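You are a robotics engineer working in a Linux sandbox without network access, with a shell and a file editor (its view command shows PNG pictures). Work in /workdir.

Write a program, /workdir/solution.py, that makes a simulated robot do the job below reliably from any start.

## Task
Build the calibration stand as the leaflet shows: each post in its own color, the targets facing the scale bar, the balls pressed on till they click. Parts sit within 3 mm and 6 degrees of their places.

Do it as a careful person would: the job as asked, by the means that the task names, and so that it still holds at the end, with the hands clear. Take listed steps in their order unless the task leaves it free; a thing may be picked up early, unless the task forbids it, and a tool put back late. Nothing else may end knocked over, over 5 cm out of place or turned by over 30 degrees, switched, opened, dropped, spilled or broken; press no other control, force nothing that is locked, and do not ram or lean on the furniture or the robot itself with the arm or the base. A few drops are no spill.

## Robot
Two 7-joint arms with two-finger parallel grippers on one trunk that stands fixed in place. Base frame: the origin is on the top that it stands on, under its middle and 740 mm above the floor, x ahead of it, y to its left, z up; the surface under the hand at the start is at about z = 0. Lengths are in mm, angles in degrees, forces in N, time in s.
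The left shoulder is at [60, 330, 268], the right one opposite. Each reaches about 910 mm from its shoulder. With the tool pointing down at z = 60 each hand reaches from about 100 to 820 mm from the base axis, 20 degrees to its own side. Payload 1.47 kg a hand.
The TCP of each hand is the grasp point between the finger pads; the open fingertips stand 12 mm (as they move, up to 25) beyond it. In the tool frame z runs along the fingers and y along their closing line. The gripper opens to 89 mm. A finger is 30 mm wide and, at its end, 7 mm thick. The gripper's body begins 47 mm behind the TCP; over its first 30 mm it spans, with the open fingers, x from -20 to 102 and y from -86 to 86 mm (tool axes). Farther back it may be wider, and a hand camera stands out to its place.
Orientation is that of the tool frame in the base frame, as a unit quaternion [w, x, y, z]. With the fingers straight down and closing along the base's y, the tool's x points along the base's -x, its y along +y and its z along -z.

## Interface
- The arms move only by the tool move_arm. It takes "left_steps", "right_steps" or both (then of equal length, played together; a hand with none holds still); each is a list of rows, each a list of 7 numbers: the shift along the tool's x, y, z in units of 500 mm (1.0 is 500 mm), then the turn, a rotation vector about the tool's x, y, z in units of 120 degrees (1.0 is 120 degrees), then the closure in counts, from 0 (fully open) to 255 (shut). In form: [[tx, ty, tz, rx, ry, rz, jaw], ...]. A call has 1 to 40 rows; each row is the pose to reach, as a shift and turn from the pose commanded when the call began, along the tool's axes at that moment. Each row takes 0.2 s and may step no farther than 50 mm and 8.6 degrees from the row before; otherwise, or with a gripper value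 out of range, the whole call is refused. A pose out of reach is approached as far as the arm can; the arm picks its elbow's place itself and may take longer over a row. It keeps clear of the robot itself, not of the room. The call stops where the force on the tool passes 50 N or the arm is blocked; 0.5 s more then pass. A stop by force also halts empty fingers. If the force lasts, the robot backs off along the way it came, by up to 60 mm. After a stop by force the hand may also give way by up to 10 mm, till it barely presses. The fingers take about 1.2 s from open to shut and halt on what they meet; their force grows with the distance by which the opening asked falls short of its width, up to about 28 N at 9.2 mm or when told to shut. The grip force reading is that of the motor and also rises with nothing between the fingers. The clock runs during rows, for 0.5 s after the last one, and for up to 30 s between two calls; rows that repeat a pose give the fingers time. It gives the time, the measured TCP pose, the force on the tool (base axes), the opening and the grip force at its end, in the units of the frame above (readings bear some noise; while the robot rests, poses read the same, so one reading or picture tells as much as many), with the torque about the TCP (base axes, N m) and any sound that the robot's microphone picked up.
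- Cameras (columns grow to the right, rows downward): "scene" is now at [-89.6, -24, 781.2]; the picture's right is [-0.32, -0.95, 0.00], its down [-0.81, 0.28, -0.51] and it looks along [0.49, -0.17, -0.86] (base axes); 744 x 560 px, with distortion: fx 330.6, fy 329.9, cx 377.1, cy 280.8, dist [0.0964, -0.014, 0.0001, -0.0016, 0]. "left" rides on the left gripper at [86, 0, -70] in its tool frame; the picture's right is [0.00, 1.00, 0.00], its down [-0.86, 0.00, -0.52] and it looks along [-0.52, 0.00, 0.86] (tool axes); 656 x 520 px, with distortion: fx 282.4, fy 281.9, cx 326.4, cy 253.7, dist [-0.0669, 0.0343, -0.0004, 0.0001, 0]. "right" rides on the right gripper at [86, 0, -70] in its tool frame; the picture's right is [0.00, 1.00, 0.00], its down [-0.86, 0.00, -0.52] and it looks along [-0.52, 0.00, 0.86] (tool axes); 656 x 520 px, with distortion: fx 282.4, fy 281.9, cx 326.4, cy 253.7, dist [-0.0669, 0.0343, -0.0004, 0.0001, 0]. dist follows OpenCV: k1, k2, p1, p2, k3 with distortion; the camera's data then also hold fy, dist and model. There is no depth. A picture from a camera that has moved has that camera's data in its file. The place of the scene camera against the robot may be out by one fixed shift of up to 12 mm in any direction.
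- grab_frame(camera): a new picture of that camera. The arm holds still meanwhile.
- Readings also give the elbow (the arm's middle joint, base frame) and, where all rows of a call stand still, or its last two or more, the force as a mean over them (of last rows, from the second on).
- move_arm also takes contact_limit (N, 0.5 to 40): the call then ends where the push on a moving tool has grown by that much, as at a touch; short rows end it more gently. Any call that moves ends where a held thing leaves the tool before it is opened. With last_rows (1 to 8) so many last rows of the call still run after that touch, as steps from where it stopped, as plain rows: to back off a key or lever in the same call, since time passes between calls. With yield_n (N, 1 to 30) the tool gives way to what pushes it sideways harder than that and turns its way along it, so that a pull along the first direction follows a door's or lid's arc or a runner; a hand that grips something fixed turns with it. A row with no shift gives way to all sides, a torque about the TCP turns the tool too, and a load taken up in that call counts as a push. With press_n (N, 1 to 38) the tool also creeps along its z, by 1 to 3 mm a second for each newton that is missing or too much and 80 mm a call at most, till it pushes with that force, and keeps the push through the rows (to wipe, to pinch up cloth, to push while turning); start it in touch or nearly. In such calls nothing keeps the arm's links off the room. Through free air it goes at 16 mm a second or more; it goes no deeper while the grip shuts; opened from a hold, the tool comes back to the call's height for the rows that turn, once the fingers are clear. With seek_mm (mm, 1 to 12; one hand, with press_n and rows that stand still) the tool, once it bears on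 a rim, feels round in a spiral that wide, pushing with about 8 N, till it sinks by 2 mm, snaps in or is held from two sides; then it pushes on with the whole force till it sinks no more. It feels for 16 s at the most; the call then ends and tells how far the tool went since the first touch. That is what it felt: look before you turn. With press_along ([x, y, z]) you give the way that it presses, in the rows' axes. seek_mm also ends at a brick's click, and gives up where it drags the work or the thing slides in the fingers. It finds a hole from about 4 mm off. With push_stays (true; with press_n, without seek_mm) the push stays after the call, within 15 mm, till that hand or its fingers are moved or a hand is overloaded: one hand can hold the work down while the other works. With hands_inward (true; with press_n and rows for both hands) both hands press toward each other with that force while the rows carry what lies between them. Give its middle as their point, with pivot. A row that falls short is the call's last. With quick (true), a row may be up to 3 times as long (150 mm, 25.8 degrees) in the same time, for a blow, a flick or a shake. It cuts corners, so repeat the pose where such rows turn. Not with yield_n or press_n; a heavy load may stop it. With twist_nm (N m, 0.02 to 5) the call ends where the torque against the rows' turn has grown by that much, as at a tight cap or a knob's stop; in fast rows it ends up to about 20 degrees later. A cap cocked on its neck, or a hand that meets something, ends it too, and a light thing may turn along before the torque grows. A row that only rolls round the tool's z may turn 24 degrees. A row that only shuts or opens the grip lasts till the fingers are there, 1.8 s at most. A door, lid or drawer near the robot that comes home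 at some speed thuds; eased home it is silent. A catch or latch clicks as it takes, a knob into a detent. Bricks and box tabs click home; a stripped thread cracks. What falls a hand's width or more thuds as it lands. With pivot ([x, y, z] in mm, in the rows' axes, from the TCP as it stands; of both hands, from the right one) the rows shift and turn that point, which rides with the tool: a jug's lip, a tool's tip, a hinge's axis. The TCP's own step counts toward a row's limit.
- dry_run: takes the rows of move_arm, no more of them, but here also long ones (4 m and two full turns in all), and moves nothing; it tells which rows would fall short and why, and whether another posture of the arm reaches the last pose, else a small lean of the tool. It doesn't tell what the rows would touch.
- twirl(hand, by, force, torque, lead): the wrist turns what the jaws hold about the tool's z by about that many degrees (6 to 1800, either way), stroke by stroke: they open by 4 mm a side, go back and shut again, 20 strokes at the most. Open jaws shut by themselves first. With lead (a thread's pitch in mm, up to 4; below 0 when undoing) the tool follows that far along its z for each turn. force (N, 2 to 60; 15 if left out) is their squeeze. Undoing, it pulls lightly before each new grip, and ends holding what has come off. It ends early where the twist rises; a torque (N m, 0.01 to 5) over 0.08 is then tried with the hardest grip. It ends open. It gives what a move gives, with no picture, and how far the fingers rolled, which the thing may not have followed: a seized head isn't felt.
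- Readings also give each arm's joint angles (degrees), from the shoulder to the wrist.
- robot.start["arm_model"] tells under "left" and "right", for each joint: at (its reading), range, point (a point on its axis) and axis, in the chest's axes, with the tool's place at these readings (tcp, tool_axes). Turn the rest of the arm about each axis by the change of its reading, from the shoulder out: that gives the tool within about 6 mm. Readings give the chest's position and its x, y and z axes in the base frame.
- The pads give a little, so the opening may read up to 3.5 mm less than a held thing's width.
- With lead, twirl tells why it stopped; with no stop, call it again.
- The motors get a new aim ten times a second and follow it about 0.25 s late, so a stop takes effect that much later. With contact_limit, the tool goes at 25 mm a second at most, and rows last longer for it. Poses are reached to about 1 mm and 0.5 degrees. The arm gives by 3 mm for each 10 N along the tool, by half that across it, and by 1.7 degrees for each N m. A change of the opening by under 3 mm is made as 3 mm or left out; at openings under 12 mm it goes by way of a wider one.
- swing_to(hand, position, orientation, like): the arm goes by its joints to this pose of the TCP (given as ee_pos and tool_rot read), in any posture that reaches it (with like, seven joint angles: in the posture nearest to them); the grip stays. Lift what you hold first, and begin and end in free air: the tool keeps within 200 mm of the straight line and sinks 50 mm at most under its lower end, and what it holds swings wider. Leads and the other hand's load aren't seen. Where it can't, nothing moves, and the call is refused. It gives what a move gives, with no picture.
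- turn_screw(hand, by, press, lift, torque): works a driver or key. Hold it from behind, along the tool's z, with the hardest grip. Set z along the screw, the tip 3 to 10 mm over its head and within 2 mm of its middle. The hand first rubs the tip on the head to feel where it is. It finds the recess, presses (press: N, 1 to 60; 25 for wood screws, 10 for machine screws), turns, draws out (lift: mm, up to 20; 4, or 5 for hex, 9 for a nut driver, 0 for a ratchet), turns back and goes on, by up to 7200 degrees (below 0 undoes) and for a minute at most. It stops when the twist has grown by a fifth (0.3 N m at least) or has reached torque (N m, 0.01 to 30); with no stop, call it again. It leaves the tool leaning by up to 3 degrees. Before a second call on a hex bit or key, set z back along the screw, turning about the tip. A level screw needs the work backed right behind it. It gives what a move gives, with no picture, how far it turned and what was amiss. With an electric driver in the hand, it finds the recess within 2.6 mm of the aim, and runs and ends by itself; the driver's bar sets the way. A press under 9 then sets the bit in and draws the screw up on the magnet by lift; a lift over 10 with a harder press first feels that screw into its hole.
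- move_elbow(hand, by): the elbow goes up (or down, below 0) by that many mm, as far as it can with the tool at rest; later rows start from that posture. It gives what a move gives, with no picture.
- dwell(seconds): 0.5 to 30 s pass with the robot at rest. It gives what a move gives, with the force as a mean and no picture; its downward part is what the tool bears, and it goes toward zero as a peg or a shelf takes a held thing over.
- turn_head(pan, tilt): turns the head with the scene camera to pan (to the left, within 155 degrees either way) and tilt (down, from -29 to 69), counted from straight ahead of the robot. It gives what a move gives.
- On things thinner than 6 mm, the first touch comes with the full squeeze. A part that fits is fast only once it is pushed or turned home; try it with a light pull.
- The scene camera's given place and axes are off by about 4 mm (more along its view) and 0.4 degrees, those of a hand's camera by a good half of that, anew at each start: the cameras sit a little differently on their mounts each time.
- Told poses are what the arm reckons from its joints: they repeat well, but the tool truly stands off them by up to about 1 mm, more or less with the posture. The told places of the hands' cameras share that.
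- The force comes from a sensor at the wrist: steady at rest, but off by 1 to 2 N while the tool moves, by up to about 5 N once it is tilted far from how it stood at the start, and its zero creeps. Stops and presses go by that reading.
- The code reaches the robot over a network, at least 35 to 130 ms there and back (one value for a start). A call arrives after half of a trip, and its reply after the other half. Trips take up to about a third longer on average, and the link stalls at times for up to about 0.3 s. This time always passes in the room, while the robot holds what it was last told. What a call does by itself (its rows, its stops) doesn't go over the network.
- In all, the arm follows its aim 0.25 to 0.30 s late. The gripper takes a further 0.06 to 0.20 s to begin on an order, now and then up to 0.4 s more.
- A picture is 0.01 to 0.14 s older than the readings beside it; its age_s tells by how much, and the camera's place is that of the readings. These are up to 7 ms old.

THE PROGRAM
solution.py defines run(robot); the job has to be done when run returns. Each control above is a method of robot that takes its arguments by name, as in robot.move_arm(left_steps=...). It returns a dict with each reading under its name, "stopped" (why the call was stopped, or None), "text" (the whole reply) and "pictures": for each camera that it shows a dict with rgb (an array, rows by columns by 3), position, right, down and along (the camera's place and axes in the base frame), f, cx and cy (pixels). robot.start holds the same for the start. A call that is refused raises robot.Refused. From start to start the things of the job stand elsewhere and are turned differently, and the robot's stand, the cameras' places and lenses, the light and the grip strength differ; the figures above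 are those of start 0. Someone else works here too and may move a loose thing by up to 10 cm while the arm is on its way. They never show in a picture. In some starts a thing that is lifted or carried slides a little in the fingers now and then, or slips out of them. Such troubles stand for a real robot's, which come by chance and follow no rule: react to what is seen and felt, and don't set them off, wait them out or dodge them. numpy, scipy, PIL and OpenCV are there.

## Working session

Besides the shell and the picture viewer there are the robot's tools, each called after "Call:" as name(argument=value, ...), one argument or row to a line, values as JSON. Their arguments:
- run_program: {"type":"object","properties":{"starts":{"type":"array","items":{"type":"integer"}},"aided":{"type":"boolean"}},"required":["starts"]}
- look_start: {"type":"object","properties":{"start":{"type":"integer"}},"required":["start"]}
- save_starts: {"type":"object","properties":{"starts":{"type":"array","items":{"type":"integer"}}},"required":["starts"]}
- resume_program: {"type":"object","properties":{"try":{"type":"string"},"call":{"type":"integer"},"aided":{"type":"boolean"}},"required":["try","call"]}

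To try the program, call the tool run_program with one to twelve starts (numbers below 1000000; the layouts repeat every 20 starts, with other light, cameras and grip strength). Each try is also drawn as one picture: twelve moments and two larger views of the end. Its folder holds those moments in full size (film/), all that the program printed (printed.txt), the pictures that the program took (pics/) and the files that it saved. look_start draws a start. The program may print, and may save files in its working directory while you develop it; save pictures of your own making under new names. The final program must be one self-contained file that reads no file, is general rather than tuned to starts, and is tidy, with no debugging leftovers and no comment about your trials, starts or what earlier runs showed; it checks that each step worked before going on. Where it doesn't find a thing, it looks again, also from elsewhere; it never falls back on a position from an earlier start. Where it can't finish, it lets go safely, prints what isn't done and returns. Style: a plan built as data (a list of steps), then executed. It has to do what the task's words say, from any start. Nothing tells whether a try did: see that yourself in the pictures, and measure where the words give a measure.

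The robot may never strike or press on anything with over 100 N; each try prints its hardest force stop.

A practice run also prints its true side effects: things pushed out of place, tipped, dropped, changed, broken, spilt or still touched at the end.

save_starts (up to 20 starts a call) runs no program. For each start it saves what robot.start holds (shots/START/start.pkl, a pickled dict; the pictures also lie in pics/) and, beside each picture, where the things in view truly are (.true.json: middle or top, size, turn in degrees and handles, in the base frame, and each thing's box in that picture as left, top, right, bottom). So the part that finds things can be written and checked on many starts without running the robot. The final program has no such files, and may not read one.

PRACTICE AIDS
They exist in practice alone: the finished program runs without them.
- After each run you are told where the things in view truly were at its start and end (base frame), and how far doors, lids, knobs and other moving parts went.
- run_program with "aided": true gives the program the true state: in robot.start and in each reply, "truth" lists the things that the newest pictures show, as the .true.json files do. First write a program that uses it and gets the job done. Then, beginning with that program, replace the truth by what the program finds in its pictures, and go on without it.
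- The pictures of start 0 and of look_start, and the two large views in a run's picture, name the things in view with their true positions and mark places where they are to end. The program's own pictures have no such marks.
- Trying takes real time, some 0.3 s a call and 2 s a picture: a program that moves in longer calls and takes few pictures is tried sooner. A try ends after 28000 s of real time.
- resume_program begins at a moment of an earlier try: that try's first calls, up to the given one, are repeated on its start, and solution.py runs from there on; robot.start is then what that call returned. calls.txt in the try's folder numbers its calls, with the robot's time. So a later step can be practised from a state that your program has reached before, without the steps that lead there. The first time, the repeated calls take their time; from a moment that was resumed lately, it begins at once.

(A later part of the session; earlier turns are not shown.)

```bash
cd /workdir && wc -l src/*.py && cat build.sh && cat src/32_fit.py
```

```text
   209 src/10_math.py
   168 src/20_parts.py
    42 src/25_plan.py
   123 src/30_vision.py
   118 src/32_fit.py
   173 src/34_find.py
   375 src/40_arm.py
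   203 src/50_world.py
   220 src/60_grasp.py
   137 src/65_look.py
   362 src/70_build.py
  2130 total
#!/bin/bash
cd /workdir
if [ $# = 0 ]; then cat src/*.py | grep -v '^ *note(' > solution.py; else cat src/*.py "$@" > solution.py; fi
python3 -c "import ast;ast.parse(open('solution.py').read())" && wc -l solution.py


# ---------------------------------------------------------------- fitting shapes to pictures

# How far from an outline its edge is sought, in mm, round after round.
REACHES = (6, 4, 2.5, 1.5, 1)


def paints_of(solids):
    return np.array([PAINTS[s.paint][0] for s in solids] + [PAINTS['wood'][0]], np.float32)


def find_edges(view, own, others, reach):
    """Samples the outlines of the own solids and seeks the true edge within reach (mm) of each sample.

    Gives the samples, their outward normals in the picture, the offsets in pixels and how plain each edge is.
    """
    eye = view.pose.p
    scale = view.focal[0] / norm(own[0].pose.p - eye)
    solids = own + others + [s.moved(view.tool) for s in view.fingers]
    traced = [s.outline(eye, 2.5 / scale) if s.crisp else (np.zeros((0, 3)),) * 2 for s in own]
    owner = np.repeat(np.arange(len(own)), [len(t[0]) for t in traced])
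    points, ways = (np.vstack(column) for column in zip(*traced))
    uv = view.pixels(points)
    tangent = unit(view.pixels(points + 0.1 * ways) - uv)
    keep = view.shows(points)
    points, uv, tangent, owner = points[keep], uv[keep], tangent[keep], owner[keep]
    if not len(points):
        return None
    normal = tangent[:, ::-1] * [1, -1]
    probes = uv + np.array([-1.6, -0.3, 0.3, 1.6])[:, None, None] * normal
    hits = cast(solids, eye, view.rays(probes))[0].reshape(4, -1)
    side = (hits[1] == owner) * 1.0 - (hits[2] == owner)
    paints = paints_of(solids)
    contrast = paints[hits[2]] - paints[hits[1]]
    keep = (side != 0) & (hits[0] == hits[1]) & (hits[2] == hits[3]) & (norm(contrast) > 25)
    keep &= cast(solids, eye, unit(points - eye))[1] > norm(points - eye) - 4
    keep &= ~np.array([s.paint == 'finger' for s in solids] + [False])[hits].any(0)
    if not keep.any():
        return None
    points, uv, tangent = points[keep], uv[keep], tangent[keep]
    normal, contrast = (a[keep] * side[keep, None] for a in (normal, contrast))
    span = np.clip(reach * scale, 1.5, 40)
    steps = np.arange(-span - 1.5, span + 1.51, 0.5)
    line = uv[:, None] + steps[:, None] * normal[:, None]
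    profile = sum(view.sample(line + a * tangent[:, None]) for a in (-0.8, 0, 0.8)) / 3
    change, steps = profile[:, 4:] - profile[:, :-4], steps[2:-2]
    rise = np.maximum((change * unit(contrast)[:, None]).sum(-1), 0.6 * norm(change))
    rise = rise / np.clip(norm(contrast), 50, 80)[:, None]
    peaks = (rise[:, 1:-1] >= rise[:, :-2]) & (rise[:, 1:-1] >= rise[:, 2:])
    best = 1 + (np.minimum(rise[:, 1:-1], 0.6) * peaks / (1 + (steps[1:-1] / span) ** 2)).argmax(1)
    before, top, after = (rise[np.arange(len(best)), best + k] for k in (-1, 0, 1))
    offset = steps[best] + 0.25 * np.clip((before - after) / np.minimum(before - 2 * top + after, -1e-6), -1, 1)
    plain = np.clip((top - 0.08) / 0.3, 0, 1) * peaks[np.arange(len(best)), best - 1]
    return points, normal, offset, plain


@dataclass
class Match:
    """A fitted pose, the number of outline samples in sight, and the share of them that lie on an edge."""
    pose: Pose
    seen: int = 0
    share: float = 0.0

    @property
    def support(self):
        """How many more samples lie on an edge than off."""
        return self.seen * (2 * self.share - 1)


def better(*matches):
    return max(matches, key=lambda match: match.support)


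def fit(thing, views, others, spread, reaches=REACHES, pose=None, frame=None, calibrate=False):
    """Moves a thing's outlines onto the edges in some views.

    spread tells how far it may be off, as shifts and turns in the frame (by default upright, at its middle).
    With calibrate the error of the camera, which is the same in all these views, is worked out as well.
    """
    pose = pose or thing.pose
    frame = frame or Pose(pose(thing.core))
    inside, arm = frame.inverse() @ pose, views[0].arm
    spreads = np.r_[spread, CAMERA_SPREAD if calibrate else np.full(6, 1e-4), np.tile(VIEW_SPREAD, len(views))]
    if len(views) == 1:
        spreads[12:18] = 1e-4
    state, match = np.r_[np.zeros(6), arm.camera_error * calibrate, np.zeros(7 * len(views))], Match(pose)
    for reach in reaches:
        moved, blocks = frame.nudged(state), []
        for i, view in enumerate(views):
            found = find_edges(view, thing.solids(moved @ inside), others, reach)
            if found is None:
                continue
            points, normal, offset, plain = found
            uv, own = view.pixels(points), slice(12 + 7 * i, 19 + 7 * i)
            slope = np.stack([((view.pixels(points + 0.05 * axis) - uv) * normal).sum(1) / 0.05 for axis in EYE], 1)
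            effect = np.zeros((len(points), len(state)))
            for columns, about, sign in ((slice(0, 6), moved, 1), (slice(6, 12), view.pose, -1)):
                along = sign * slope @ about.R
                effect[:, columns] = np.c_[along, np.radians(np.cross(about.local(points), along))]
            effect[:, own] = np.c_[effect[:, 6:12], np.ones(len(points))]
            blocks.append((effect, offset - effect[:, own] @ state[own], plain,
                           np.full(len(points), min(1, 150 / len(points))), reach * norm(slope)))
        if not blocks:
            return Match(pose)
        effect, offset, plain, thinning, span = (np.concatenate(column) for column in zip(*blocks))
        step = np.zeros(len(state))
        for width in (1.0, 0.6, 0.4, 0.3, 0.25):
            weight = plain * thinning / (1 + ((offset - effect @ step) / np.maximum(width * span, 0.5)) ** 2) ** 2
            weighted = effect.T * weight / 0.7 ** 2
            step = np.linalg.solve(weighted @ effect + np.diag(spreads ** -2.0),
                                   weighted @ offset - state / spreads ** 2)
        state += step
        if calibrate:
            arm.camera_error = state[6:12].copy()
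        on_edge = (np.abs(offset - effect @ step) < 1.2) & (plain > 0.15)
        match = Match(frame.nudged(state) @ inside, len(offset), on_edge.mean())
    return match
```

```bash
cd /workdir && cat src/50_world.py src/65_look.py
```

```text
# ---------------------------------------------------------------- what stands where

FLOOR = box((-2000, 2000), (-2000, 2000), (-100, 0), 'wood')
UNSEEN = box((230, 800), (-900, 900), (0, 275), 'wood')
# How far a thing may be off (shifts, then turns) when it rests on something level, and when it may lie anyhow.
LEVEL, ANYHOW = (6, 6, 0.3, 0.2, 0.2, 8), (6, 6, 6, 10, 10, 10)
GOOD_SHARE, IMPOSSIBLE = 0.75, 0.3


class World:
    """The things on the table, as last seen."""

    def __init__(self):
        self.leaflet, self.plate, self.rack, self.strip, *_ = self.fixtures = [
            Thing(name, name, shape) for name, shape in (
                ('leaflet', leaflet_shape()), ('plate', plate_shape()), ('rack', rack_shape()),
                ('peg strip', strip_shape()), ('case', case_shape()), ('lens', lens_shape()))]
        self.parts = [Thing('scale bar', 'bar', bar_shape())] + [Thing('ball', 'ball', ball_shape()) for _ in SOCKETS]
        self.parts += [Thing(f'{colour} post', 'post', post_shape(colour)) for colour in SOCKETS]
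        self.parts += [Thing('target', 'target', target_shape()) for _ in SLOTS]
        self.things = self.fixtures + self.parts
        self.table, self.unseen = box((-50, 750), (-900, 900), (-40, 0), 'wood'), [UNSEEN]
        self.random = np.random.default_rng(0)

    def solids(self, skip=None):
        return [s for t in self.things if t is not skip and not t.lost for s in t.solids()]

    def room(self, skip=None):
        """All that an arm has to keep clear of: lost things where they were last, and a wall behind the table."""
        wall = box(self.table.pose.p[0] + self.table.half[0] + np.array([35, 200]), (-2000, 2000), (0, 2000), 'wood')
        return [FLOOR, wall] + self.unseen + [s for t in self.things if t.pose and t is not skip for s in t.solids()]

    def floor_under(self, point):
        """The height of the table, or of the board that lies on it there."""
        for board, top in ((self.plate, SEAT_HEIGHT), (self.rack, RACK_TOP), (self.strip, RACK_TOP)):
            if not board.lost and (np.abs(board.pose.local(point))[:2] < board.shape[0].half[:2]).all():
                return top
        return 0.0

    def settled(self, thing, pose):
        """The nearest pose in which a thing lies still on what is under it."""
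        middle, poses = pose(thing.core), []
        for up, height in RESTS.get(thing.kind, [(Z, 0)]):
            if thing.kind in ROUND:
                up = spin(Z, heading(pose.R[2])) @ up
            rest = pose.swung(onto(pose.R @ up, Z), middle)
            poses.append(rest.shifted((height + self.floor_under(middle) * (thing.kind in RESTS) - rest.p[2]) * Z))
        return min(poses, key=lambda rest: norm(pose.step_to(rest) / [1, 1, 1, 4, 4, 4]))

    def slots_for(self, thing):
        """The holders and seats in which a thing may stand."""
        poses = [] if self.plate.lost else [self.plate.pose @ step.seat for step in PLAN if step.part == thing.name]
        holders = [] if self.rack.lost else {'post': POST_HOLDERS, 'target': TARGET_HOLDERS}.get(thing.kind, [])
        return poses + [self.rack.pose @ flat(0, 0, 0, yaw) @ flat(x, y, RACK_TOP)
                        for x, y in holders for yaw in (0, 180)]

    def face_rack(self):
        """The rack looks alike from both ends; the posts in it tell which end is which."""
        posts = [part.pose.p for part in self.parts if part.kind == 'post' and not part.lost]
        if posts and not self.rack.lost and np.median(self.rack.pose.local(posts)[:, 0]) < 0:
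            self.rack.pose = self.rack.pose @ flat(0, 0, 0, 180)

    def free_spots(self, part, count):
        """Places on the table with room all round, not far from a part and the plate."""
        grid = np.stack(np.meshgrid(np.arange(200, 560, 20), np.arange(-600, 601, 20), [10]), -1).reshape(-1, 3)
        space = np.minimum(distance_to(self.solids(part) + HEAD_POLE, grid), distance_to(ARM_BASES, grid) - 45)
        cost = norm(grid - part.middle) + norm(grid - self.plate.middle) - 12 * np.minimum(space, 140)
        spots = []
        for spot in grid[np.argsort(cost)]:
            if (len(spots) < count and self.table.distance(spot - 40 * Z) < 1
                    and all(norm(spot - other) > 120 for other in spots)):
                spots.append(spot)
        return spots

    def lay_downs(self, part, count=4):
        """For each way in which a part can rest, its poses on some free spots of the table."""
        spots = self.free_spots(part, count)
        return [[Pose([*(spot - R @ part.core)[:2], height], R)
                 for spot in spots for R in spin(Z, np.arange(0, 360, 30)) @ onto(up, Z)]
                for up, height in RESTS[part.kind]]

    def drop_offs(self, part, height, count=4):
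        """Poses of a part, tilted as it is, at some height over some free spots of the table."""
        return [flat(*spot[:2], height - part.lowest(), yaw) @ part.pose.shifted(-part.middle * [1, 1, 0])
                for spot in self.free_spots(part, count) for yaw in range(0, 360, 30)]

    def move_plate(self, pose):
        """Moves the plate, and with it the parts that sit on it."""
        for part in self.parts:
            if part.seated:
                part.pose = pose @ self.plate.pose.inverse() @ part.pose
        self.plate.pose = pose

    def window(self, around=None, radius=0.0):
        """Limits in x and y: round a point, or of the whole table."""
        if around is None:
            return self.table.pose.p[:2, None] + np.outer(self.table.half[:2], (-1, 1))
        return around[:2, None] + np.array([-radius, radius])

    def leads(self, thing, views, around=None, radius=0.0):
        """Poses in which some views hint at a lost thing, the likeliest first."""
        hunt = Hunt(self, thing, [Evidence(view, self.solids(), self.table) for view in views])
        poses = [pose for pose in hunt.guesses(self.window(around, radius), 12) if hunt.merit(pose) > 15]
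        note('leads', thing, [view.number for view in views], *[(pose(thing.core).round(), round(hunt.merit(pose))) for pose in poses[:6]])
        return poses

    def find(self, things, views, around=None, radius=0.0):
        """Seeks things in some views, on the whole table or round a point; tells whether all were found."""
        for thing in things:
            thing.lost = True
        evidence = [Evidence(view, self.solids(), self.table) for view in views]
        for thing in things:
            match = Hunt(self, thing, evidence).best_match(self.window(around, radius))
            if match:
                thing.pose, thing.lost = match.pose, False
                note('found', thing, match)
                for item in evidence:
                    item.add(thing.solids())
        return not any(thing.lost for thing in things)


class Hunt:
    """The search for the pose of a thing that accounts best for what is odd in some views."""

    def __init__(self, world, thing, evidence):
        self.world, self.thing, self.evidence = world, thing, evidence
        self.others, self.slots, self.loose = world.solids(thing), world.slots_for(thing), thing.kind in RESTS
        self.boards = [FLOOR] + [t.solids()[0] for t in world.fixtures if not t.lost]

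    def gain(self, pose):
        return sum(item.gain(self.thing.solids(pose)) for item in self.evidence)

    def plausibility(self, pose):
        """High in a holder; lower lying still, then leaning, and lowest sunk into something or high in the air."""
        if any(norm(slot.p - pose.p) < 3 and angle(slot.R[:, 2], pose.R[:, 2]) < 1 for slot in self.slots):
            return 1.2
        if not self.loose:
            return 1.0
        sunk = -gap_to(self.boards, *self.thing.spheres(pose))
        if sunk > 6 or self.thing.lowest(pose) > 50 and all(norm(slot.p - pose.p) > 25 for slot in self.slots):
            return IMPOSSIBLE
        if sunk > 3:
            return 0.5
        if norm(pose.step_to(self.world.settled(self.thing, pose))) < 2:
            return 1.0
        return 0.88 if gap_to(self.others, *self.thing.spheres(pose)) < 4 else 0.7

    def merit(self, pose):
        return self.gain(pose)[0] * self.plausibility(pose)

    def worth(self, match):
        return (self.gain(match.pose)[0] + 2 * match.support) * self.plausibility(match.pose)

    def refine(self, poses, spread, count=1):
        """The best of the fits from the likeliest few of some poses."""
        matches = []
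        for pose in sorted(poses, key=self.merit, reverse=True)[:count]:
            views = best_views([item.view for item in self.evidence], pose(self.thing.landmarks))
            matches.append(fit(self.thing, views, self.others, spread, pose=pose) if views else Match(pose))
        return max(matches, key=self.worth)

    def guesses(self, window, count):
        known = [pose for pose in self.slots + [self.thing.pose] if pose]
        poses = [pose for pose in known if (np.clip(pose.p[:2], *window.T) == pose.p[:2]).all()]
        for lean in (0, 0.6) if self.loose else (0,):
            poses += rough_poses(self.thing, self.evidence, window, self.world.random, count, lean)
        return sorted(poses, key=self.merit, reverse=True)[:count]

    def examine(self, guess):
        """The best fit near a guess, whether the thing stands in a holder, lies still, or leans."""
        thing = self.thing
        if not self.loose:
            return self.refine(thing.lookalikes(guess), LEVEL, 2)
        guess = max(guess, self.refine([guess], ANYHOW).pose, key=self.merit)
        free = self.refine(thing.lookalikes(guess), ANYHOW, 2)
        near = [slot for slot in self.slots if norm(slot(thing.core) - free.pose(thing.core)) < 25]
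        resting = [self.world.settled(thing, pose) for pose in thing.lookalikes(free.pose)]
        best = max(free, self.refine(near + resting, LEVEL, 3), key=self.worth)
        for _ in range(10):
            if best.share > GOOD_SHARE or best.seen < 20:
                break
            jogs = self.world.random.normal(size=(12, 6)) * ANYHOW
            trial = max((best.pose @ Pose(thing.core).nudged(jog) @ Pose(-thing.core) for jog in jogs), key=self.merit)
            best = max(best, self.refine(thing.lookalikes(trial), ANYHOW), key=self.worth)
        return best

    def best_match(self, window):
        matches = []
        for _ in range(2):
            for guess in self.guesses(window, 4):
                if self.merit(guess) <= 0:
                    break
                match = self.examine(guess)
                balance, total = self.gain(match.pose)
                note('  candidate', self.thing, match, round(balance), round(balance / (total + 1), 2), self.plausibility(match.pose))
                if (match.share > 0.45 and match.seen > 20 and balance > 30 and match.share + balance / total > 0.85
                        and self.plausibility(match.pose) > IMPOSSIBLE):
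                    matches.append(match)
                    if match.share > GOOD_SHARE and self.plausibility(match.pose) > 0.8:
                        return max(matches, key=self.worth)
        return max(matches, key=self.worth, default=None)


# ---------------------------------------------------------------- looking about

# Places of the right hand (x, y, z, yaw) from which its half of the table is seen; the left hand mirrors them.
SURVEY = [(330, -430, 400, -70), (330, -130, 400, 0), (430, -150, 420, 180), (430, -480, 420, 180)]
LOW_ZONE = box((-2000, 2000), (-2000, 2000), (0, 60), 'wood')


class Scout:
    """Takes the hands' cameras round the table and keeps the world up to date."""

    def __init__(self, world, arms):
        self.world, self.arms = world, arms
        self.views, self.ready = [], False

    def look_from(self, arm, posture):
        arm.travel(posture)
        arm.set_opening(MAX_OPENING)
        self.views.append(arm.picture())
        return self.views[-1]

    def survey(self, turn=0):
        """Pictures of the whole table."""
        views = []
        for arm, (x, y, z, yaw) in itertools.product(self.arms, SURVEY):
            side = -np.sign(arm.chain.shoulder[1])
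            posture = arm.reach([Pose((x, side * y, z), pointing(side * yaw + turn))], hand_beads(MAX_OPENING))[0]
            if posture is not None:
                views.append(self.look_from(arm, posture))
        return views

    def look_at(self, point, distance, arms, earlier=()):
        """A picture of a point from a side that differs from those of earlier views, or None."""
        beads, room, solids = hand_beads(MAX_OPENING), self.world.room() + [LOW_ZONE], self.world.solids() + HEAD_POLE
        solids = [s for s in solids if s.distance(point) > 25]
        for farther, arm in itertools.product((1, 1.35), arms):
            options = []
            for yaw, pitch in itertools.product(range(0, 360, 30), (15, 0, 28, -12)):
                R = pointing(yaw, pitch)
                way = R @ spin(Y, -22) @ Z
                eye = point - farther * distance * way
                pose = Pose(eye - R @ arm.mount.p, R)
                novelty = min([angle(way, point - view.pose.p) for view in earlier] + [45])
                if (novelty < 15 or gap_to(room, pose(beads[:, :3]), beads[:, 3]) < 25
                        or cast(solids, eye, way[None])[1][0] < farther * distance - 10):
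                    continue
                posture, cost = arm.reach([pose], beads)
                if posture is not None:
                    options.append((cost + abs(pitch - 15) / 12 - novelty / 6 + self.world.random.random(), posture))
            if options:
                return self.look_from(arm, min(options, key=lambda option: option[0])[1])
        return None

    def look_round(self, point, distances, arms=None):
        views = []
        for distance in distances:
            views += filter(None, [self.look_at(point, distance, arms or nearest_first(self.arms, point), views)])
        return views

    def calibrate(self, arm):
        """Works out how the hand's camera really sits, from views of the plate."""
        plate = self.world.plate
        views = self.look_round(plate.middle, (300, 220, 220, 260), [arm])
        views += best_views([view for view in self.views if view.arm is arm and view not in views], plate.middle, 2)
        match = fit(plate, views, self.world.solids(plate), (5, 5, 0.01, 0.01, 0.01, 3), (8, 5, 3, 2, 1, 1),
                    calibrate=True)
        note('calibrate', arm.side, len(views), match, arm.camera_error)
        if match.share < 0.5:
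            arm.camera_error = np.zeros(6)
            raise Trouble('the plate is not where it seemed to be')
        plate.pose = match.pose

    def get_bearings(self):
        """Finds the table and the fixtures, calibrates both cameras, and finds the parts."""
        world = self.world
        for arm in self.arms:
            arm.slide(arm.pose.shifted(max(0, 340 - arm.pose.p[2]) * Z), 40, contact_limit=15)
        self.views = []
        for turn in (0, 40, -40):
            self.survey(turn)
            world.table = find_table(self.views)
            world.find(world.fixtures, self.views)
            if not (world.plate.lost or world.leaflet.lost or world.rack.lost):
                break
        if world.plate.lost:
            raise Trouble('the plate is nowhere to be seen')
        if not (world.leaflet.lost or world.rack.lost):
            world.unseen = [box((-60, 60), (-90, 90), (0, 150), 'wood').moved(world.rack.pose)]
        for arm in self.arms[::-1]:
            self.calibrate(arm)
        for thing in world.fixtures:
            views = [] if thing.lost or thing is world.plate else best_views(self.views, thing.middle)
            if views:
                thing.pose = fit(thing, views, world.solids(thing), LEVEL).pose
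        world.find(world.parts, self.views)
        world.face_rack()
        for part in world.parts:
            if not part.lost:
                self.inspect(part)
        world.face_rack()
        world.unseen, self.ready = [], True

    def inspect(self, thing):
        """Has a close look at a thing from two sides; tells whether it is really there."""
        point = thing.middle
        close = [view for view in best_views(self.views, point, 4) if norm(view.pose.p - point) < 300]
        for _ in range(2):
            if max([angle(a.pose.p - point, b.pose.p - point) for a in close for b in close] + [0]) < 35:
                close += filter(None, [self.look_at(point, 200, nearest_first(self.arms, point), close)])
        views = close if len(close) > 1 else best_views(self.views, point)
        return self.world.find([thing], views, point, max(40, 0.7 * thing.shape[0].half.max()))

    def leads(self, thing):
        """Hints at a lost thing: first from round where it was last seen, then from all over the table."""
        world = self.world
        last = thing.pose or (thing.kind in ('post', 'target') and world.rack.pose)
        if last:
            point = np.r_[last(thing.core)[:2], 20]
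            yield world.leads(thing, self.look_round(point, (300, 300)), point, 260)
        for turn in (0, 40, -40):
            views = self.survey(turn)
            yield world.leads(thing, self.views[-2 * len(views):])

    def search(self, thing):
        """Finds a thing again, by a close look at each of the likeliest places."""
        last = thing.pose
        for poses in self.leads(thing):
            tried = []
            for pose in poses:
                if len(tried) < 2 and all(norm(pose(thing.core) - point) > 40 for point in tried):
                    thing.pose = pose
                    tried.append(thing.middle)
                    if self.inspect(thing):
                        return
            thing.pose = last
        raise Trouble(f'the {thing.name} is nowhere to be seen')
```

```bash
cd /workdir && cat src/70_build.py src/25_plan.py
```

```text
# ---------------------------------------------------------------- the job

SHIFT_TOLERANCE, TURN_TOLERANCE = 3.0, 6.0
PRESS_FORCES = (26, 36)
MOST_TROUBLES, MOST_REPEATS = 40, 7


class Builder:
    """Works through the plan, and goes back over whatever has gone wrong."""

    def __init__(self, robot):
        self.robot, self.world = robot, World()
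        self.arms = [Arm(robot, side, self.world) for side in ('left', 'right')]
        self.arms[0].other, self.arms[1].other = self.arms[::-1]
        self.scout = Scout(self.world, self.arms)
        self.carry, self.shunned = None, []

    # -- checks

    def sight(self, thing, views, spread, reaches=REACHES, **options):
        return fit(thing, views, self.world.solids(thing), spread, reaches, **options)

    def check_facing(self, part, match, views):
        """Makes sure that the pattern on a part is on the side where it is taken to be."""
        for pose in [] if part.kind in ROUND else part.lookalikes(match.pose)[1:]:
            twin = self.sight(part, views, np.ones(6), (1.5, 1), pose=pose)
            if twin.support > 1.15 * abs(match.support) + 25:
                raise part.lose(f'the {part.name} faces another way')

    def is_seated(self, step, part, pose):
        shift, turn = step.offset(part, pose, self.world.plate)
        return norm(shift) < SHIFT_TOLERANCE and turn < TURN_TOLERANCE * (2 if part.kind == 'ball' else 1)

    def verify(self, step, part, views):
        match = self.sight(part, views, (2, 2, 2, 2, 2, 2))
        if match.share < 0.55 or not self.is_seated(step, part, match.pose):
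            raise part.lose(f"the {part.name} doesn't seem to sit right")
        self.check_facing(part, match, views)
        part.pose, part.seated = match.pose, step

    def final_check(self):
        """Looks the finished stand over; a ball that is in its place vouches for its post."""
        plate = self.world.plate
        views = self.scout.look_round(plate.middle + 50 * Z, (300, 300, 300))
        self.sight_plate(views)
        for part in self.world.parts:
            if part.kind != 'post':
                self.verify(part.seated, part, views)

    def sight_plate(self, views):
        """Follows the plate, which lies loose and may have been pushed along a little."""
        plate, spread, reaches = self.world.plate, (3, 3, 0.3, 0.05, 0.05, 0.7), (4, 2.5, 1.5, 1)
        match = self.sight(plate, views, spread, reaches)
        if match.seen <= 60:
            return
        for jog in 5 * spin(Z, range(0, 360, 45)) @ X if match.share < 0.7 else []:
            match = better(match, self.sight(plate, views, spread, reaches, pose=plate.pose.shifted(jog)))
        if match.share < 0.45:
            for part in self.world.parts:
                if part.seated:
                    part.lose()
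            raise plate.lose('the plate has moved')
        self.world.move_plate(match.pose)

    def sight_load(self, carry, views):
        """Follows a part as it slides in the fingers; how far a post has sunk shows in its paint, not its outline."""
        arm, part, line = carry.arm, carry.part, carry.arm.pose.R[:, 1]
        frame = Pose(arm.pose(carry.grasp.point), np.c_[unit(np.cross(line, -Z)), line, unit(line[2] * line - Z)])
        play = 3 if part.kind == 'ball' else 1
        spread = (1, 1, 3, play, 1.5 * play, play)
        match = self.sight(part, views, spread, frame=frame)
        if part.kind == 'post':
            evidence = Evidence(views[0], [s for s in self.world.solids(part) if s.paint != 'print'], FLOOR)
            sunk = max((part.pose.shifted(-depth * Z) for depth in range(0, 30, 2)),
                       key=lambda pose: evidence.gain(part.solids(pose))[0])
            match = better(match, self.sight(part, views, spread, pose=sunk, frame=frame))
        if match.share > 0.5:
            part.pose, arm.grip = match.pose, arm.pose.inverse() @ match.pose
        elif match.seen > 40 and match.share < 0.3:
            raise Trouble(f'the {part.name} has shifted in the fingers')

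    def open_steps(self):
        return [step for step in PLAN if all(part.seated is not step for part in self.world.parts)]

    # -- handling

    def pick(self, carry):
        """Closes the fingers on a part, after a last look from just above it."""
        arm, part, grasp = carry.arm, carry.part, carry.grasp
        grip = part.pose.inverse() @ grasp.tool
        self.carry, self.scout.views = carry, []
        self.shunned.append(grasp.tool)
        arm.set_opening(grasp.opening)
        arm.travel(arm.reach([grasp.tool.shifted(grasp.rise), grasp.tool], hand_beads(grasp.opening),
                             self.world.room(part))[0])
        views = [arm.picture()]
        match = self.sight(part, views, LEVEL)
        if match.seen > 25:
            if match.share < 0.5 or norm(match.pose(part.core) - part.middle) > 4:
                raise part.lose(f'the {part.name} is not where it was')
            self.check_facing(part, match, views)
            part.pose = match.pose
        tool = part.pose @ grip
        if not arm.can_slide(tool):
            raise Trouble(f'the {part.name} is out of reach this way')
        arm.slide(tool.shifted(0.7 * grasp.rise), contact_limit=12)
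        if arm.slide(tool, 5, contact_limit=8)['stopped'] and norm(arm.pose.p - tool.p) > 2.5:
            raise part.lose(f'the fingers met something above the {part.name}')
        arm.set_opening(0)
        if abs(arm.opening - grasp.width + 1) > 4:
            raise part.lose(f'the fingers missed the {part.name}')
        match = self.sight(part, [arm.picture()], (3, 3, 0.3, 0.3, 0.3, 4), (4, 2.5, 1.5, 1))
        part.pose = match.pose if match.share > 0.5 else part.pose
        arm.load, arm.grip, arm.held_opening = part, arm.pose.inverse() @ part.pose, arm.opening
        self.shunned.pop()

    def lift(self, carry):
        """Raises the held part; one that lies on the table is first drawn out from under whatever hangs over it."""
        arm, part = carry.arm, carry.part
        beads, solids = arm.beads(), self.world.solids(part) + HEAD_POLE + ARM_BASES

        def ease(way):
            path = np.array([way / 2, way] + [way + height * Z for height in (8, 16, 24, 32)])
            return min(gap_to(solids, arm.pose(beads[:, :3]) + path[:, None], beads[:, 3]).min(), 0) - norm(way) / 20

        ways = [np.zeros(3)] + [length * way + Z for length in (20, 50, 100) for way in spin(Z, range(0, 360, 30)) @ X]
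        way = max(ways, key=ease) if part.lowest() < 4 else ways[0]
        arm.slide(arm.pose.shifted(way + carry.grasp.rise), 10, via=[arm.pose.shifted(way)])

    def bring(self, carry, height):
        """Takes the held part to some height above its goal."""
        arm = carry.arm
        tool = carry.goal @ arm.grip.inverse()
        arm.travel(arm.reach([tool.shifted(height * Z), tool])[0])

    def aim(self, step, carry):
        """Looks at the part in the fingers and at its seat, and gives the tool's pose that brings them together."""
        arm, part, views = carry.arm, carry.part, [carry.arm.picture()]
        self.sight_plate(views)
        self.sight_load(carry, views)
        goal = min(step.goals(self.world.plate), key=lambda goal: norm(goal.step_to(part.pose)[3:]))
        if part.kind in ROUND:
            goal = Pose(goal.p, onto(part.pose.R[:, 2], Z) @ part.pose.R)
        if step.onto:
            post = next(p for p in self.world.parts if p.name == step.onto)
            post.pose = self.world.plate.pose @ post.seated.seat
            match = self.sight(post, views, (0.7, 0.7, 0.3, 0.2, 0.2, 0.1), (5, 3, 2, 1), frame=post.pose)
            if match.seen > 25 and match.share < 0.4:
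                raise post.lose(f'the {post.name} is not in its socket')
            post.pose = match.pose
            goal.p[:2] = post.pose(POST_LENGTHS[post.shape[0].paint] * Z)[:2]
        return goal @ arm.grip.inverse()

    def insert(self, step, carry):
        """Lowers the held part onto its seat, feeling for the opening where it lands on a rim.

        One picture tells least about how far off a thing is, so later attempts aim a little farther and nearer.
        """
        arm = carry.arm
        for farther in (0, 2.2, -2.2):
            arm.slide(self.aim(step, carry).shifted((step.depth + 8) * Z), 8, contact_limit=6)
            tool = self.aim(step, carry).shifted(farther * unit(np.cross(arm.pose.R[:, 1], Z)))
            beyond, via = tool.shifted((-5 if step.onto else -1.5) * Z), [tool.shifted((step.depth + 6) * Z)] * 2
            for _ in range(5):
                height = arm.pose.p[2]
                touched, via = arm.slide(beyond, 2.5, via, contact_limit=6)['stopped'], []
                note('insert' if height - tool.p[2] > step.depth + 4 else 'again', arm.pose.p - tool.p, arm.force)
                if arm.pose.p[2] - tool.p[2] < 2.5 or height - arm.pose.p[2] < 0.4:
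                    break
            if arm.pose.p[2] - tool.p[2] > 2.5:
                arm.push(10, 5, seek_mm=4)
                note('seek', arm.pose.p - tool.p, arm.force)
            if -4 < arm.pose.p[2] - tool.p[2] < 0.6 * step.depth and (touched or not step.onto):
                carry.part.pose = tool @ arm.grip
                return
            arm.slide(Pose([*arm.pose.p[:2], tool.p[2] + step.depth + 40], arm.pose.R), 10)
        raise Trouble(f"the {carry.part.name} won't go in")

    def press(self, step, arm):
        """Presses the held ball down till it clicks, then stands its post upright again."""
        for force in PRESS_FORCES:
            arm.push(force, 10)
            note('press', arm.load.pose.p - (self.world.plate.pose @ step.seat).p, arm.force, arm.clicked)
            if arm.clicked:
                break
        for _ in range(2):
            shift = ((self.world.plate.pose @ step.seat).p - arm.load.pose.p) * [1, 1, 0]
            arm.slide(arm.pose.shifted(shift), 3)
            note('centre', shift, arm.force)

    def release(self, carry):
        arm = carry.arm
        arm.load, self.scout.views = None, []
        arm.set_opening(carry.grasp.opening)
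        arm.slide(arm.pose.shifted(HOVER * Z), 15)

    def lay_down(self, carry):
        """Lowers the held part onto the table at its goal, and sees whether it has stayed there."""
        arm, part = carry.arm, carry.part
        self.bring(carry, HOVER)
        arm.slide((carry.goal @ arm.grip.inverse()).shifted(-Z), 4, contact_limit=5)
        self.release(carry)
        part.pose = self.world.settled(part, part.pose)
        match = self.sight(part, [arm.picture()], LEVEL)
        if match.share > 0.85 and match.seen > 100 and part.kind not in ROUND:
            part.pose = match.pose
        else:
            part.lose()

    def fit_part(self, step, carry, in_place):
        """Takes a part to its seat, unless it is in place already, presses it on if it is a ball, and checks it."""
        arm, part = carry.arm, carry.part
        note('carry', step.title, carry.arm.side, carry.grasp.tool, carry.goal @ carry.part.pose.inverse() @ carry.grasp.tool, round(carry.cost, 1))
        self.pick(carry)
        arm.clicked = False
        if not in_place:
            self.lift(carry)
            self.bring(carry, step.lift)
            self.insert(step, carry)
        if step.onto:
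            self.press(step, arm)
            part.pose.p[2] = carry.goal.p[2]
        self.release(carry)
        if step.onto and not (arm.clicked or in_place):
            raise part.lose(f'the ball on the {step.onto} has not clicked')
        views = [arm.picture()]
        self.sight_plate(views)
        self.verify(step, part, views)

    def candidates(self, step):
        """The loose parts that would do for a step, the nearest first."""
        seat = (self.world.plate.pose @ step.seat).p
        parts = [part for part in self.world.parts if part.name == step.part and not part.seated]
        return sorted(parts, key=lambda part: norm(part.pose.p - seat))

    def perform(self, steps):
        """One attempt at one of some steps whose order is free; if none can be done at once, it makes way for one."""
        plate, planner = self.world.plate, Planner(self.world, self.arms, self.shunned)
        for step in steps:
            parts = self.candidates(step)
            if self.is_seated(step, parts[0], parts[0].pose) and not step.onto:
                parts[0].seated = step
                return
            shift = step.offset(parts[0], parts[0].pose, plate)[0]
            on_post = step.onto and norm(shift[:2]) < 15 and abs(shift[2]) < 5
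            carry = planner.carry(parts[:1] if on_post else parts, step.goals(plate), step.lift)
            if carry:
                return self.fit_part(step, carry, on_post)
        return self.make_way(steps[0], self.candidates(steps[0])[0], planner)

    # -- getting over trouble

    def make_way(self, step, part, planner):
        """Lays a part down afresh, else pushes it free, else clears its neighbours away."""
        carry = planner.regrasp(step, part) or planner.removal(part)
        shove = not carry and planner.shove(part)
        carry = carry or not shove and planner.clearing(part)
        if carry:
            note('detour', carry.part, carry.arm.side, carry.grasp.tool, carry.goal @ carry.part.pose.inverse() @ carry.grasp.tool, f'{carry.part.name[:3]}{carry.cost:.0f}')
            self.pick(carry)
            self.lift(carry)
            self.lay_down(carry)
        elif shove:
            self.push_free(part, *shove)
        else:
            self.shunned = []
            raise part.lose(f'there is no way to take the {part.name}')

    def push_free(self, part, arm, start, end):
        """Pushes a part along gently with the shut fingertips."""
        note('shove', part, arm.side, start, end, '')
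        self.shunned.append(start)
        self.scout.views = []
        arm.set_opening(0)
        arm.travel(arm.reach([start.shifted(HOVER * Z), start, end])[0])
        part.lose()
        if not arm.slide(start, 5, contact_limit=5)['stopped']:
            arm.slide(end, 5, contact_limit=5)
        arm.slide(arm.pose.shifted(HOVER * Z), 15, via=[arm.pose.shifted(4 * unit(start.p - end.p))])

    def free_hands(self):
        """Leaves any held part on the table, and draws the hands up."""
        self.scout.views = []
        for arm in self.arms:
            if arm.load:
                self.put_aside(arm)
            elif arm.pose.p[2] < 280:
                arm.back_off()

    def put_aside(self, arm):
        """Lays the held part on a free spot that the arm can reach, near if possible."""
        part, grasp = arm.load, self.carry.grasp
        arm.slide(arm.pose.shifted(30 * Z), 10, contact_limit=10)
        held = Grasp(arm.pose, grasp.rise, grasp.point, grasp.width, grasp.opening, 0)
        for count in (4, 12):
            goals = sum(self.world.lay_downs(part, count), []) + self.world.drop_offs(part, 3, count)
            carry = Planner(self.world, self.arms).carry_by(arm, part, [held], goals, HOVER)
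            if carry:
                return self.lay_down(carry)
        return self.let_go(arm)

    def let_go(self, arm):
        """Lowers the held part onto whatever is under it, or aslant where the arm can't go straight down."""
        part, down = arm.load, -arm.pose.p[2] * Z
        ways = [down] + [down + length * way for length in (60, 150) for way in spin(Z, range(0, 360, 45)) @ X]
        way = next((way for way in ways if arm.can_slide(arm.pose.shifted(way))), down)
        arm.slide(arm.pose.shifted(way), 6, contact_limit=5)
        self.release(self.carry)
        part.lose()

    def advance(self):
        """Does the next thing that is due; tells when the stand is built and checked."""
        if not self.scout.ready:
            self.scout.get_bearings()
        for thing in [self.world.plate] + self.world.parts:
            if thing.lost:
                self.scout.search(thing)
        steps = self.open_steps()
        if steps:
            self.perform([step for step in steps if step.stage == steps[0].stage])
        else:
            self.final_check()
        return not steps

    def build(self):
        troubles, troubled = [], False
        for _ in range(len(PLAN) + 2 * MOST_TROUBLES):
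            try:
                if troubled:
                    self.free_hands()
                troubled = False
                if self.advance():
                    return True
            except (Trouble, self.robot.Refused) as trouble:
                print(f'Going back over it: {trouble}.')
                note('TROUBLE', trouble)
                troubles, troubled = troubles + [str(trouble)], True
                if len(troubles) == MOST_TROUBLES or troubles.count(str(trouble)) == MOST_REPEATS:
                    break
        return False

    def withdraw(self):
        for arm in self.arms:
            try:
                if arm.load:
                    self.let_go(arm)
                elif arm.pose.p[2] < 200:
                    arm.back_off()
                arm.park()
            except (Trouble, self.robot.Refused) as trouble:
                print(f'While withdrawing: {trouble}.')


def run(robot):
    builder = Builder(robot)
    checked = builder.build()
    builder.withdraw()
    for step in builder.open_steps():
        print(f'Not done: {step.title}.')
    print('The stand is built and checked.' if checked else 'The stand could not be checked as finished.')


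# ---------------------------------------------------------------- the plan

@dataclass(eq=False)
class Step:
    """Put a part on its seat, given in the plate's frame, in one of some turns; it is guided over the last depth mm.

    Stages are taken in the leaflet's order; within a stage the order is free.
    """
    stage: int
    title: str
    part: str
    seat: Pose
    depth: float
    turns: tuple = (0,)
    onto: str = None

    @property
    def lift(self):
        """How high above its seat the part arrives."""
        return self.depth + 50

    def goals(self, plate):
        return [plate.pose @ self.seat @ flat(0, 0, 0, turn) for turn in self.turns]

    def offset(self, part, pose, plate):
        """How far a pose of the part is off the seat: the shift of its middle, and its turn."""
        goal = min(self.goals(plate), key=lambda goal: norm(goal.step_to(pose)[3:]))
        turn = angle(pose.R[:, 2], Z) if part.kind in ROUND else norm(goal.step_to(pose)[3:])
        return pose(part.core) - goal(part.core), turn


ANY_TURN = tuple(range(0, 360, 15))
PLAN = [Step(1, 'scale bar on its pins', 'scale bar', flat(PIN_X, 0, SEAT_HEIGHT, 90), PIN_TOP - SEAT_HEIGHT, (0, 180))]
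PLAN += [Step(2, f'target in the {side} slot, facing the bar', 'target', flat(*SLOTS[side], SEAT_HEIGHT),
              SLOT_TOP - SEAT_HEIGHT) for side in ('right', 'left')]
PLAN += [Step(3, f'{colour} post in its socket', f'{colour} post', flat(*SOCKETS[colour], SEAT_HEIGHT),
              SOCKET_TOP - SEAT_HEIGHT, ANY_TURN) for colour in ('yellow', 'blue', 'red')]
PLAN += [Step(4, f'ball pressed on the {colour} post', 'ball',
              flat(*SOCKETS[colour], SEAT_HEIGHT + POST_LENGTHS[colour] - TIP_LENGTH + BALL_HEIGHT),
              TIP_LENGTH, ANY_TURN, onto=f'{colour} post') for colour in ('red', 'blue', 'yellow')]
```

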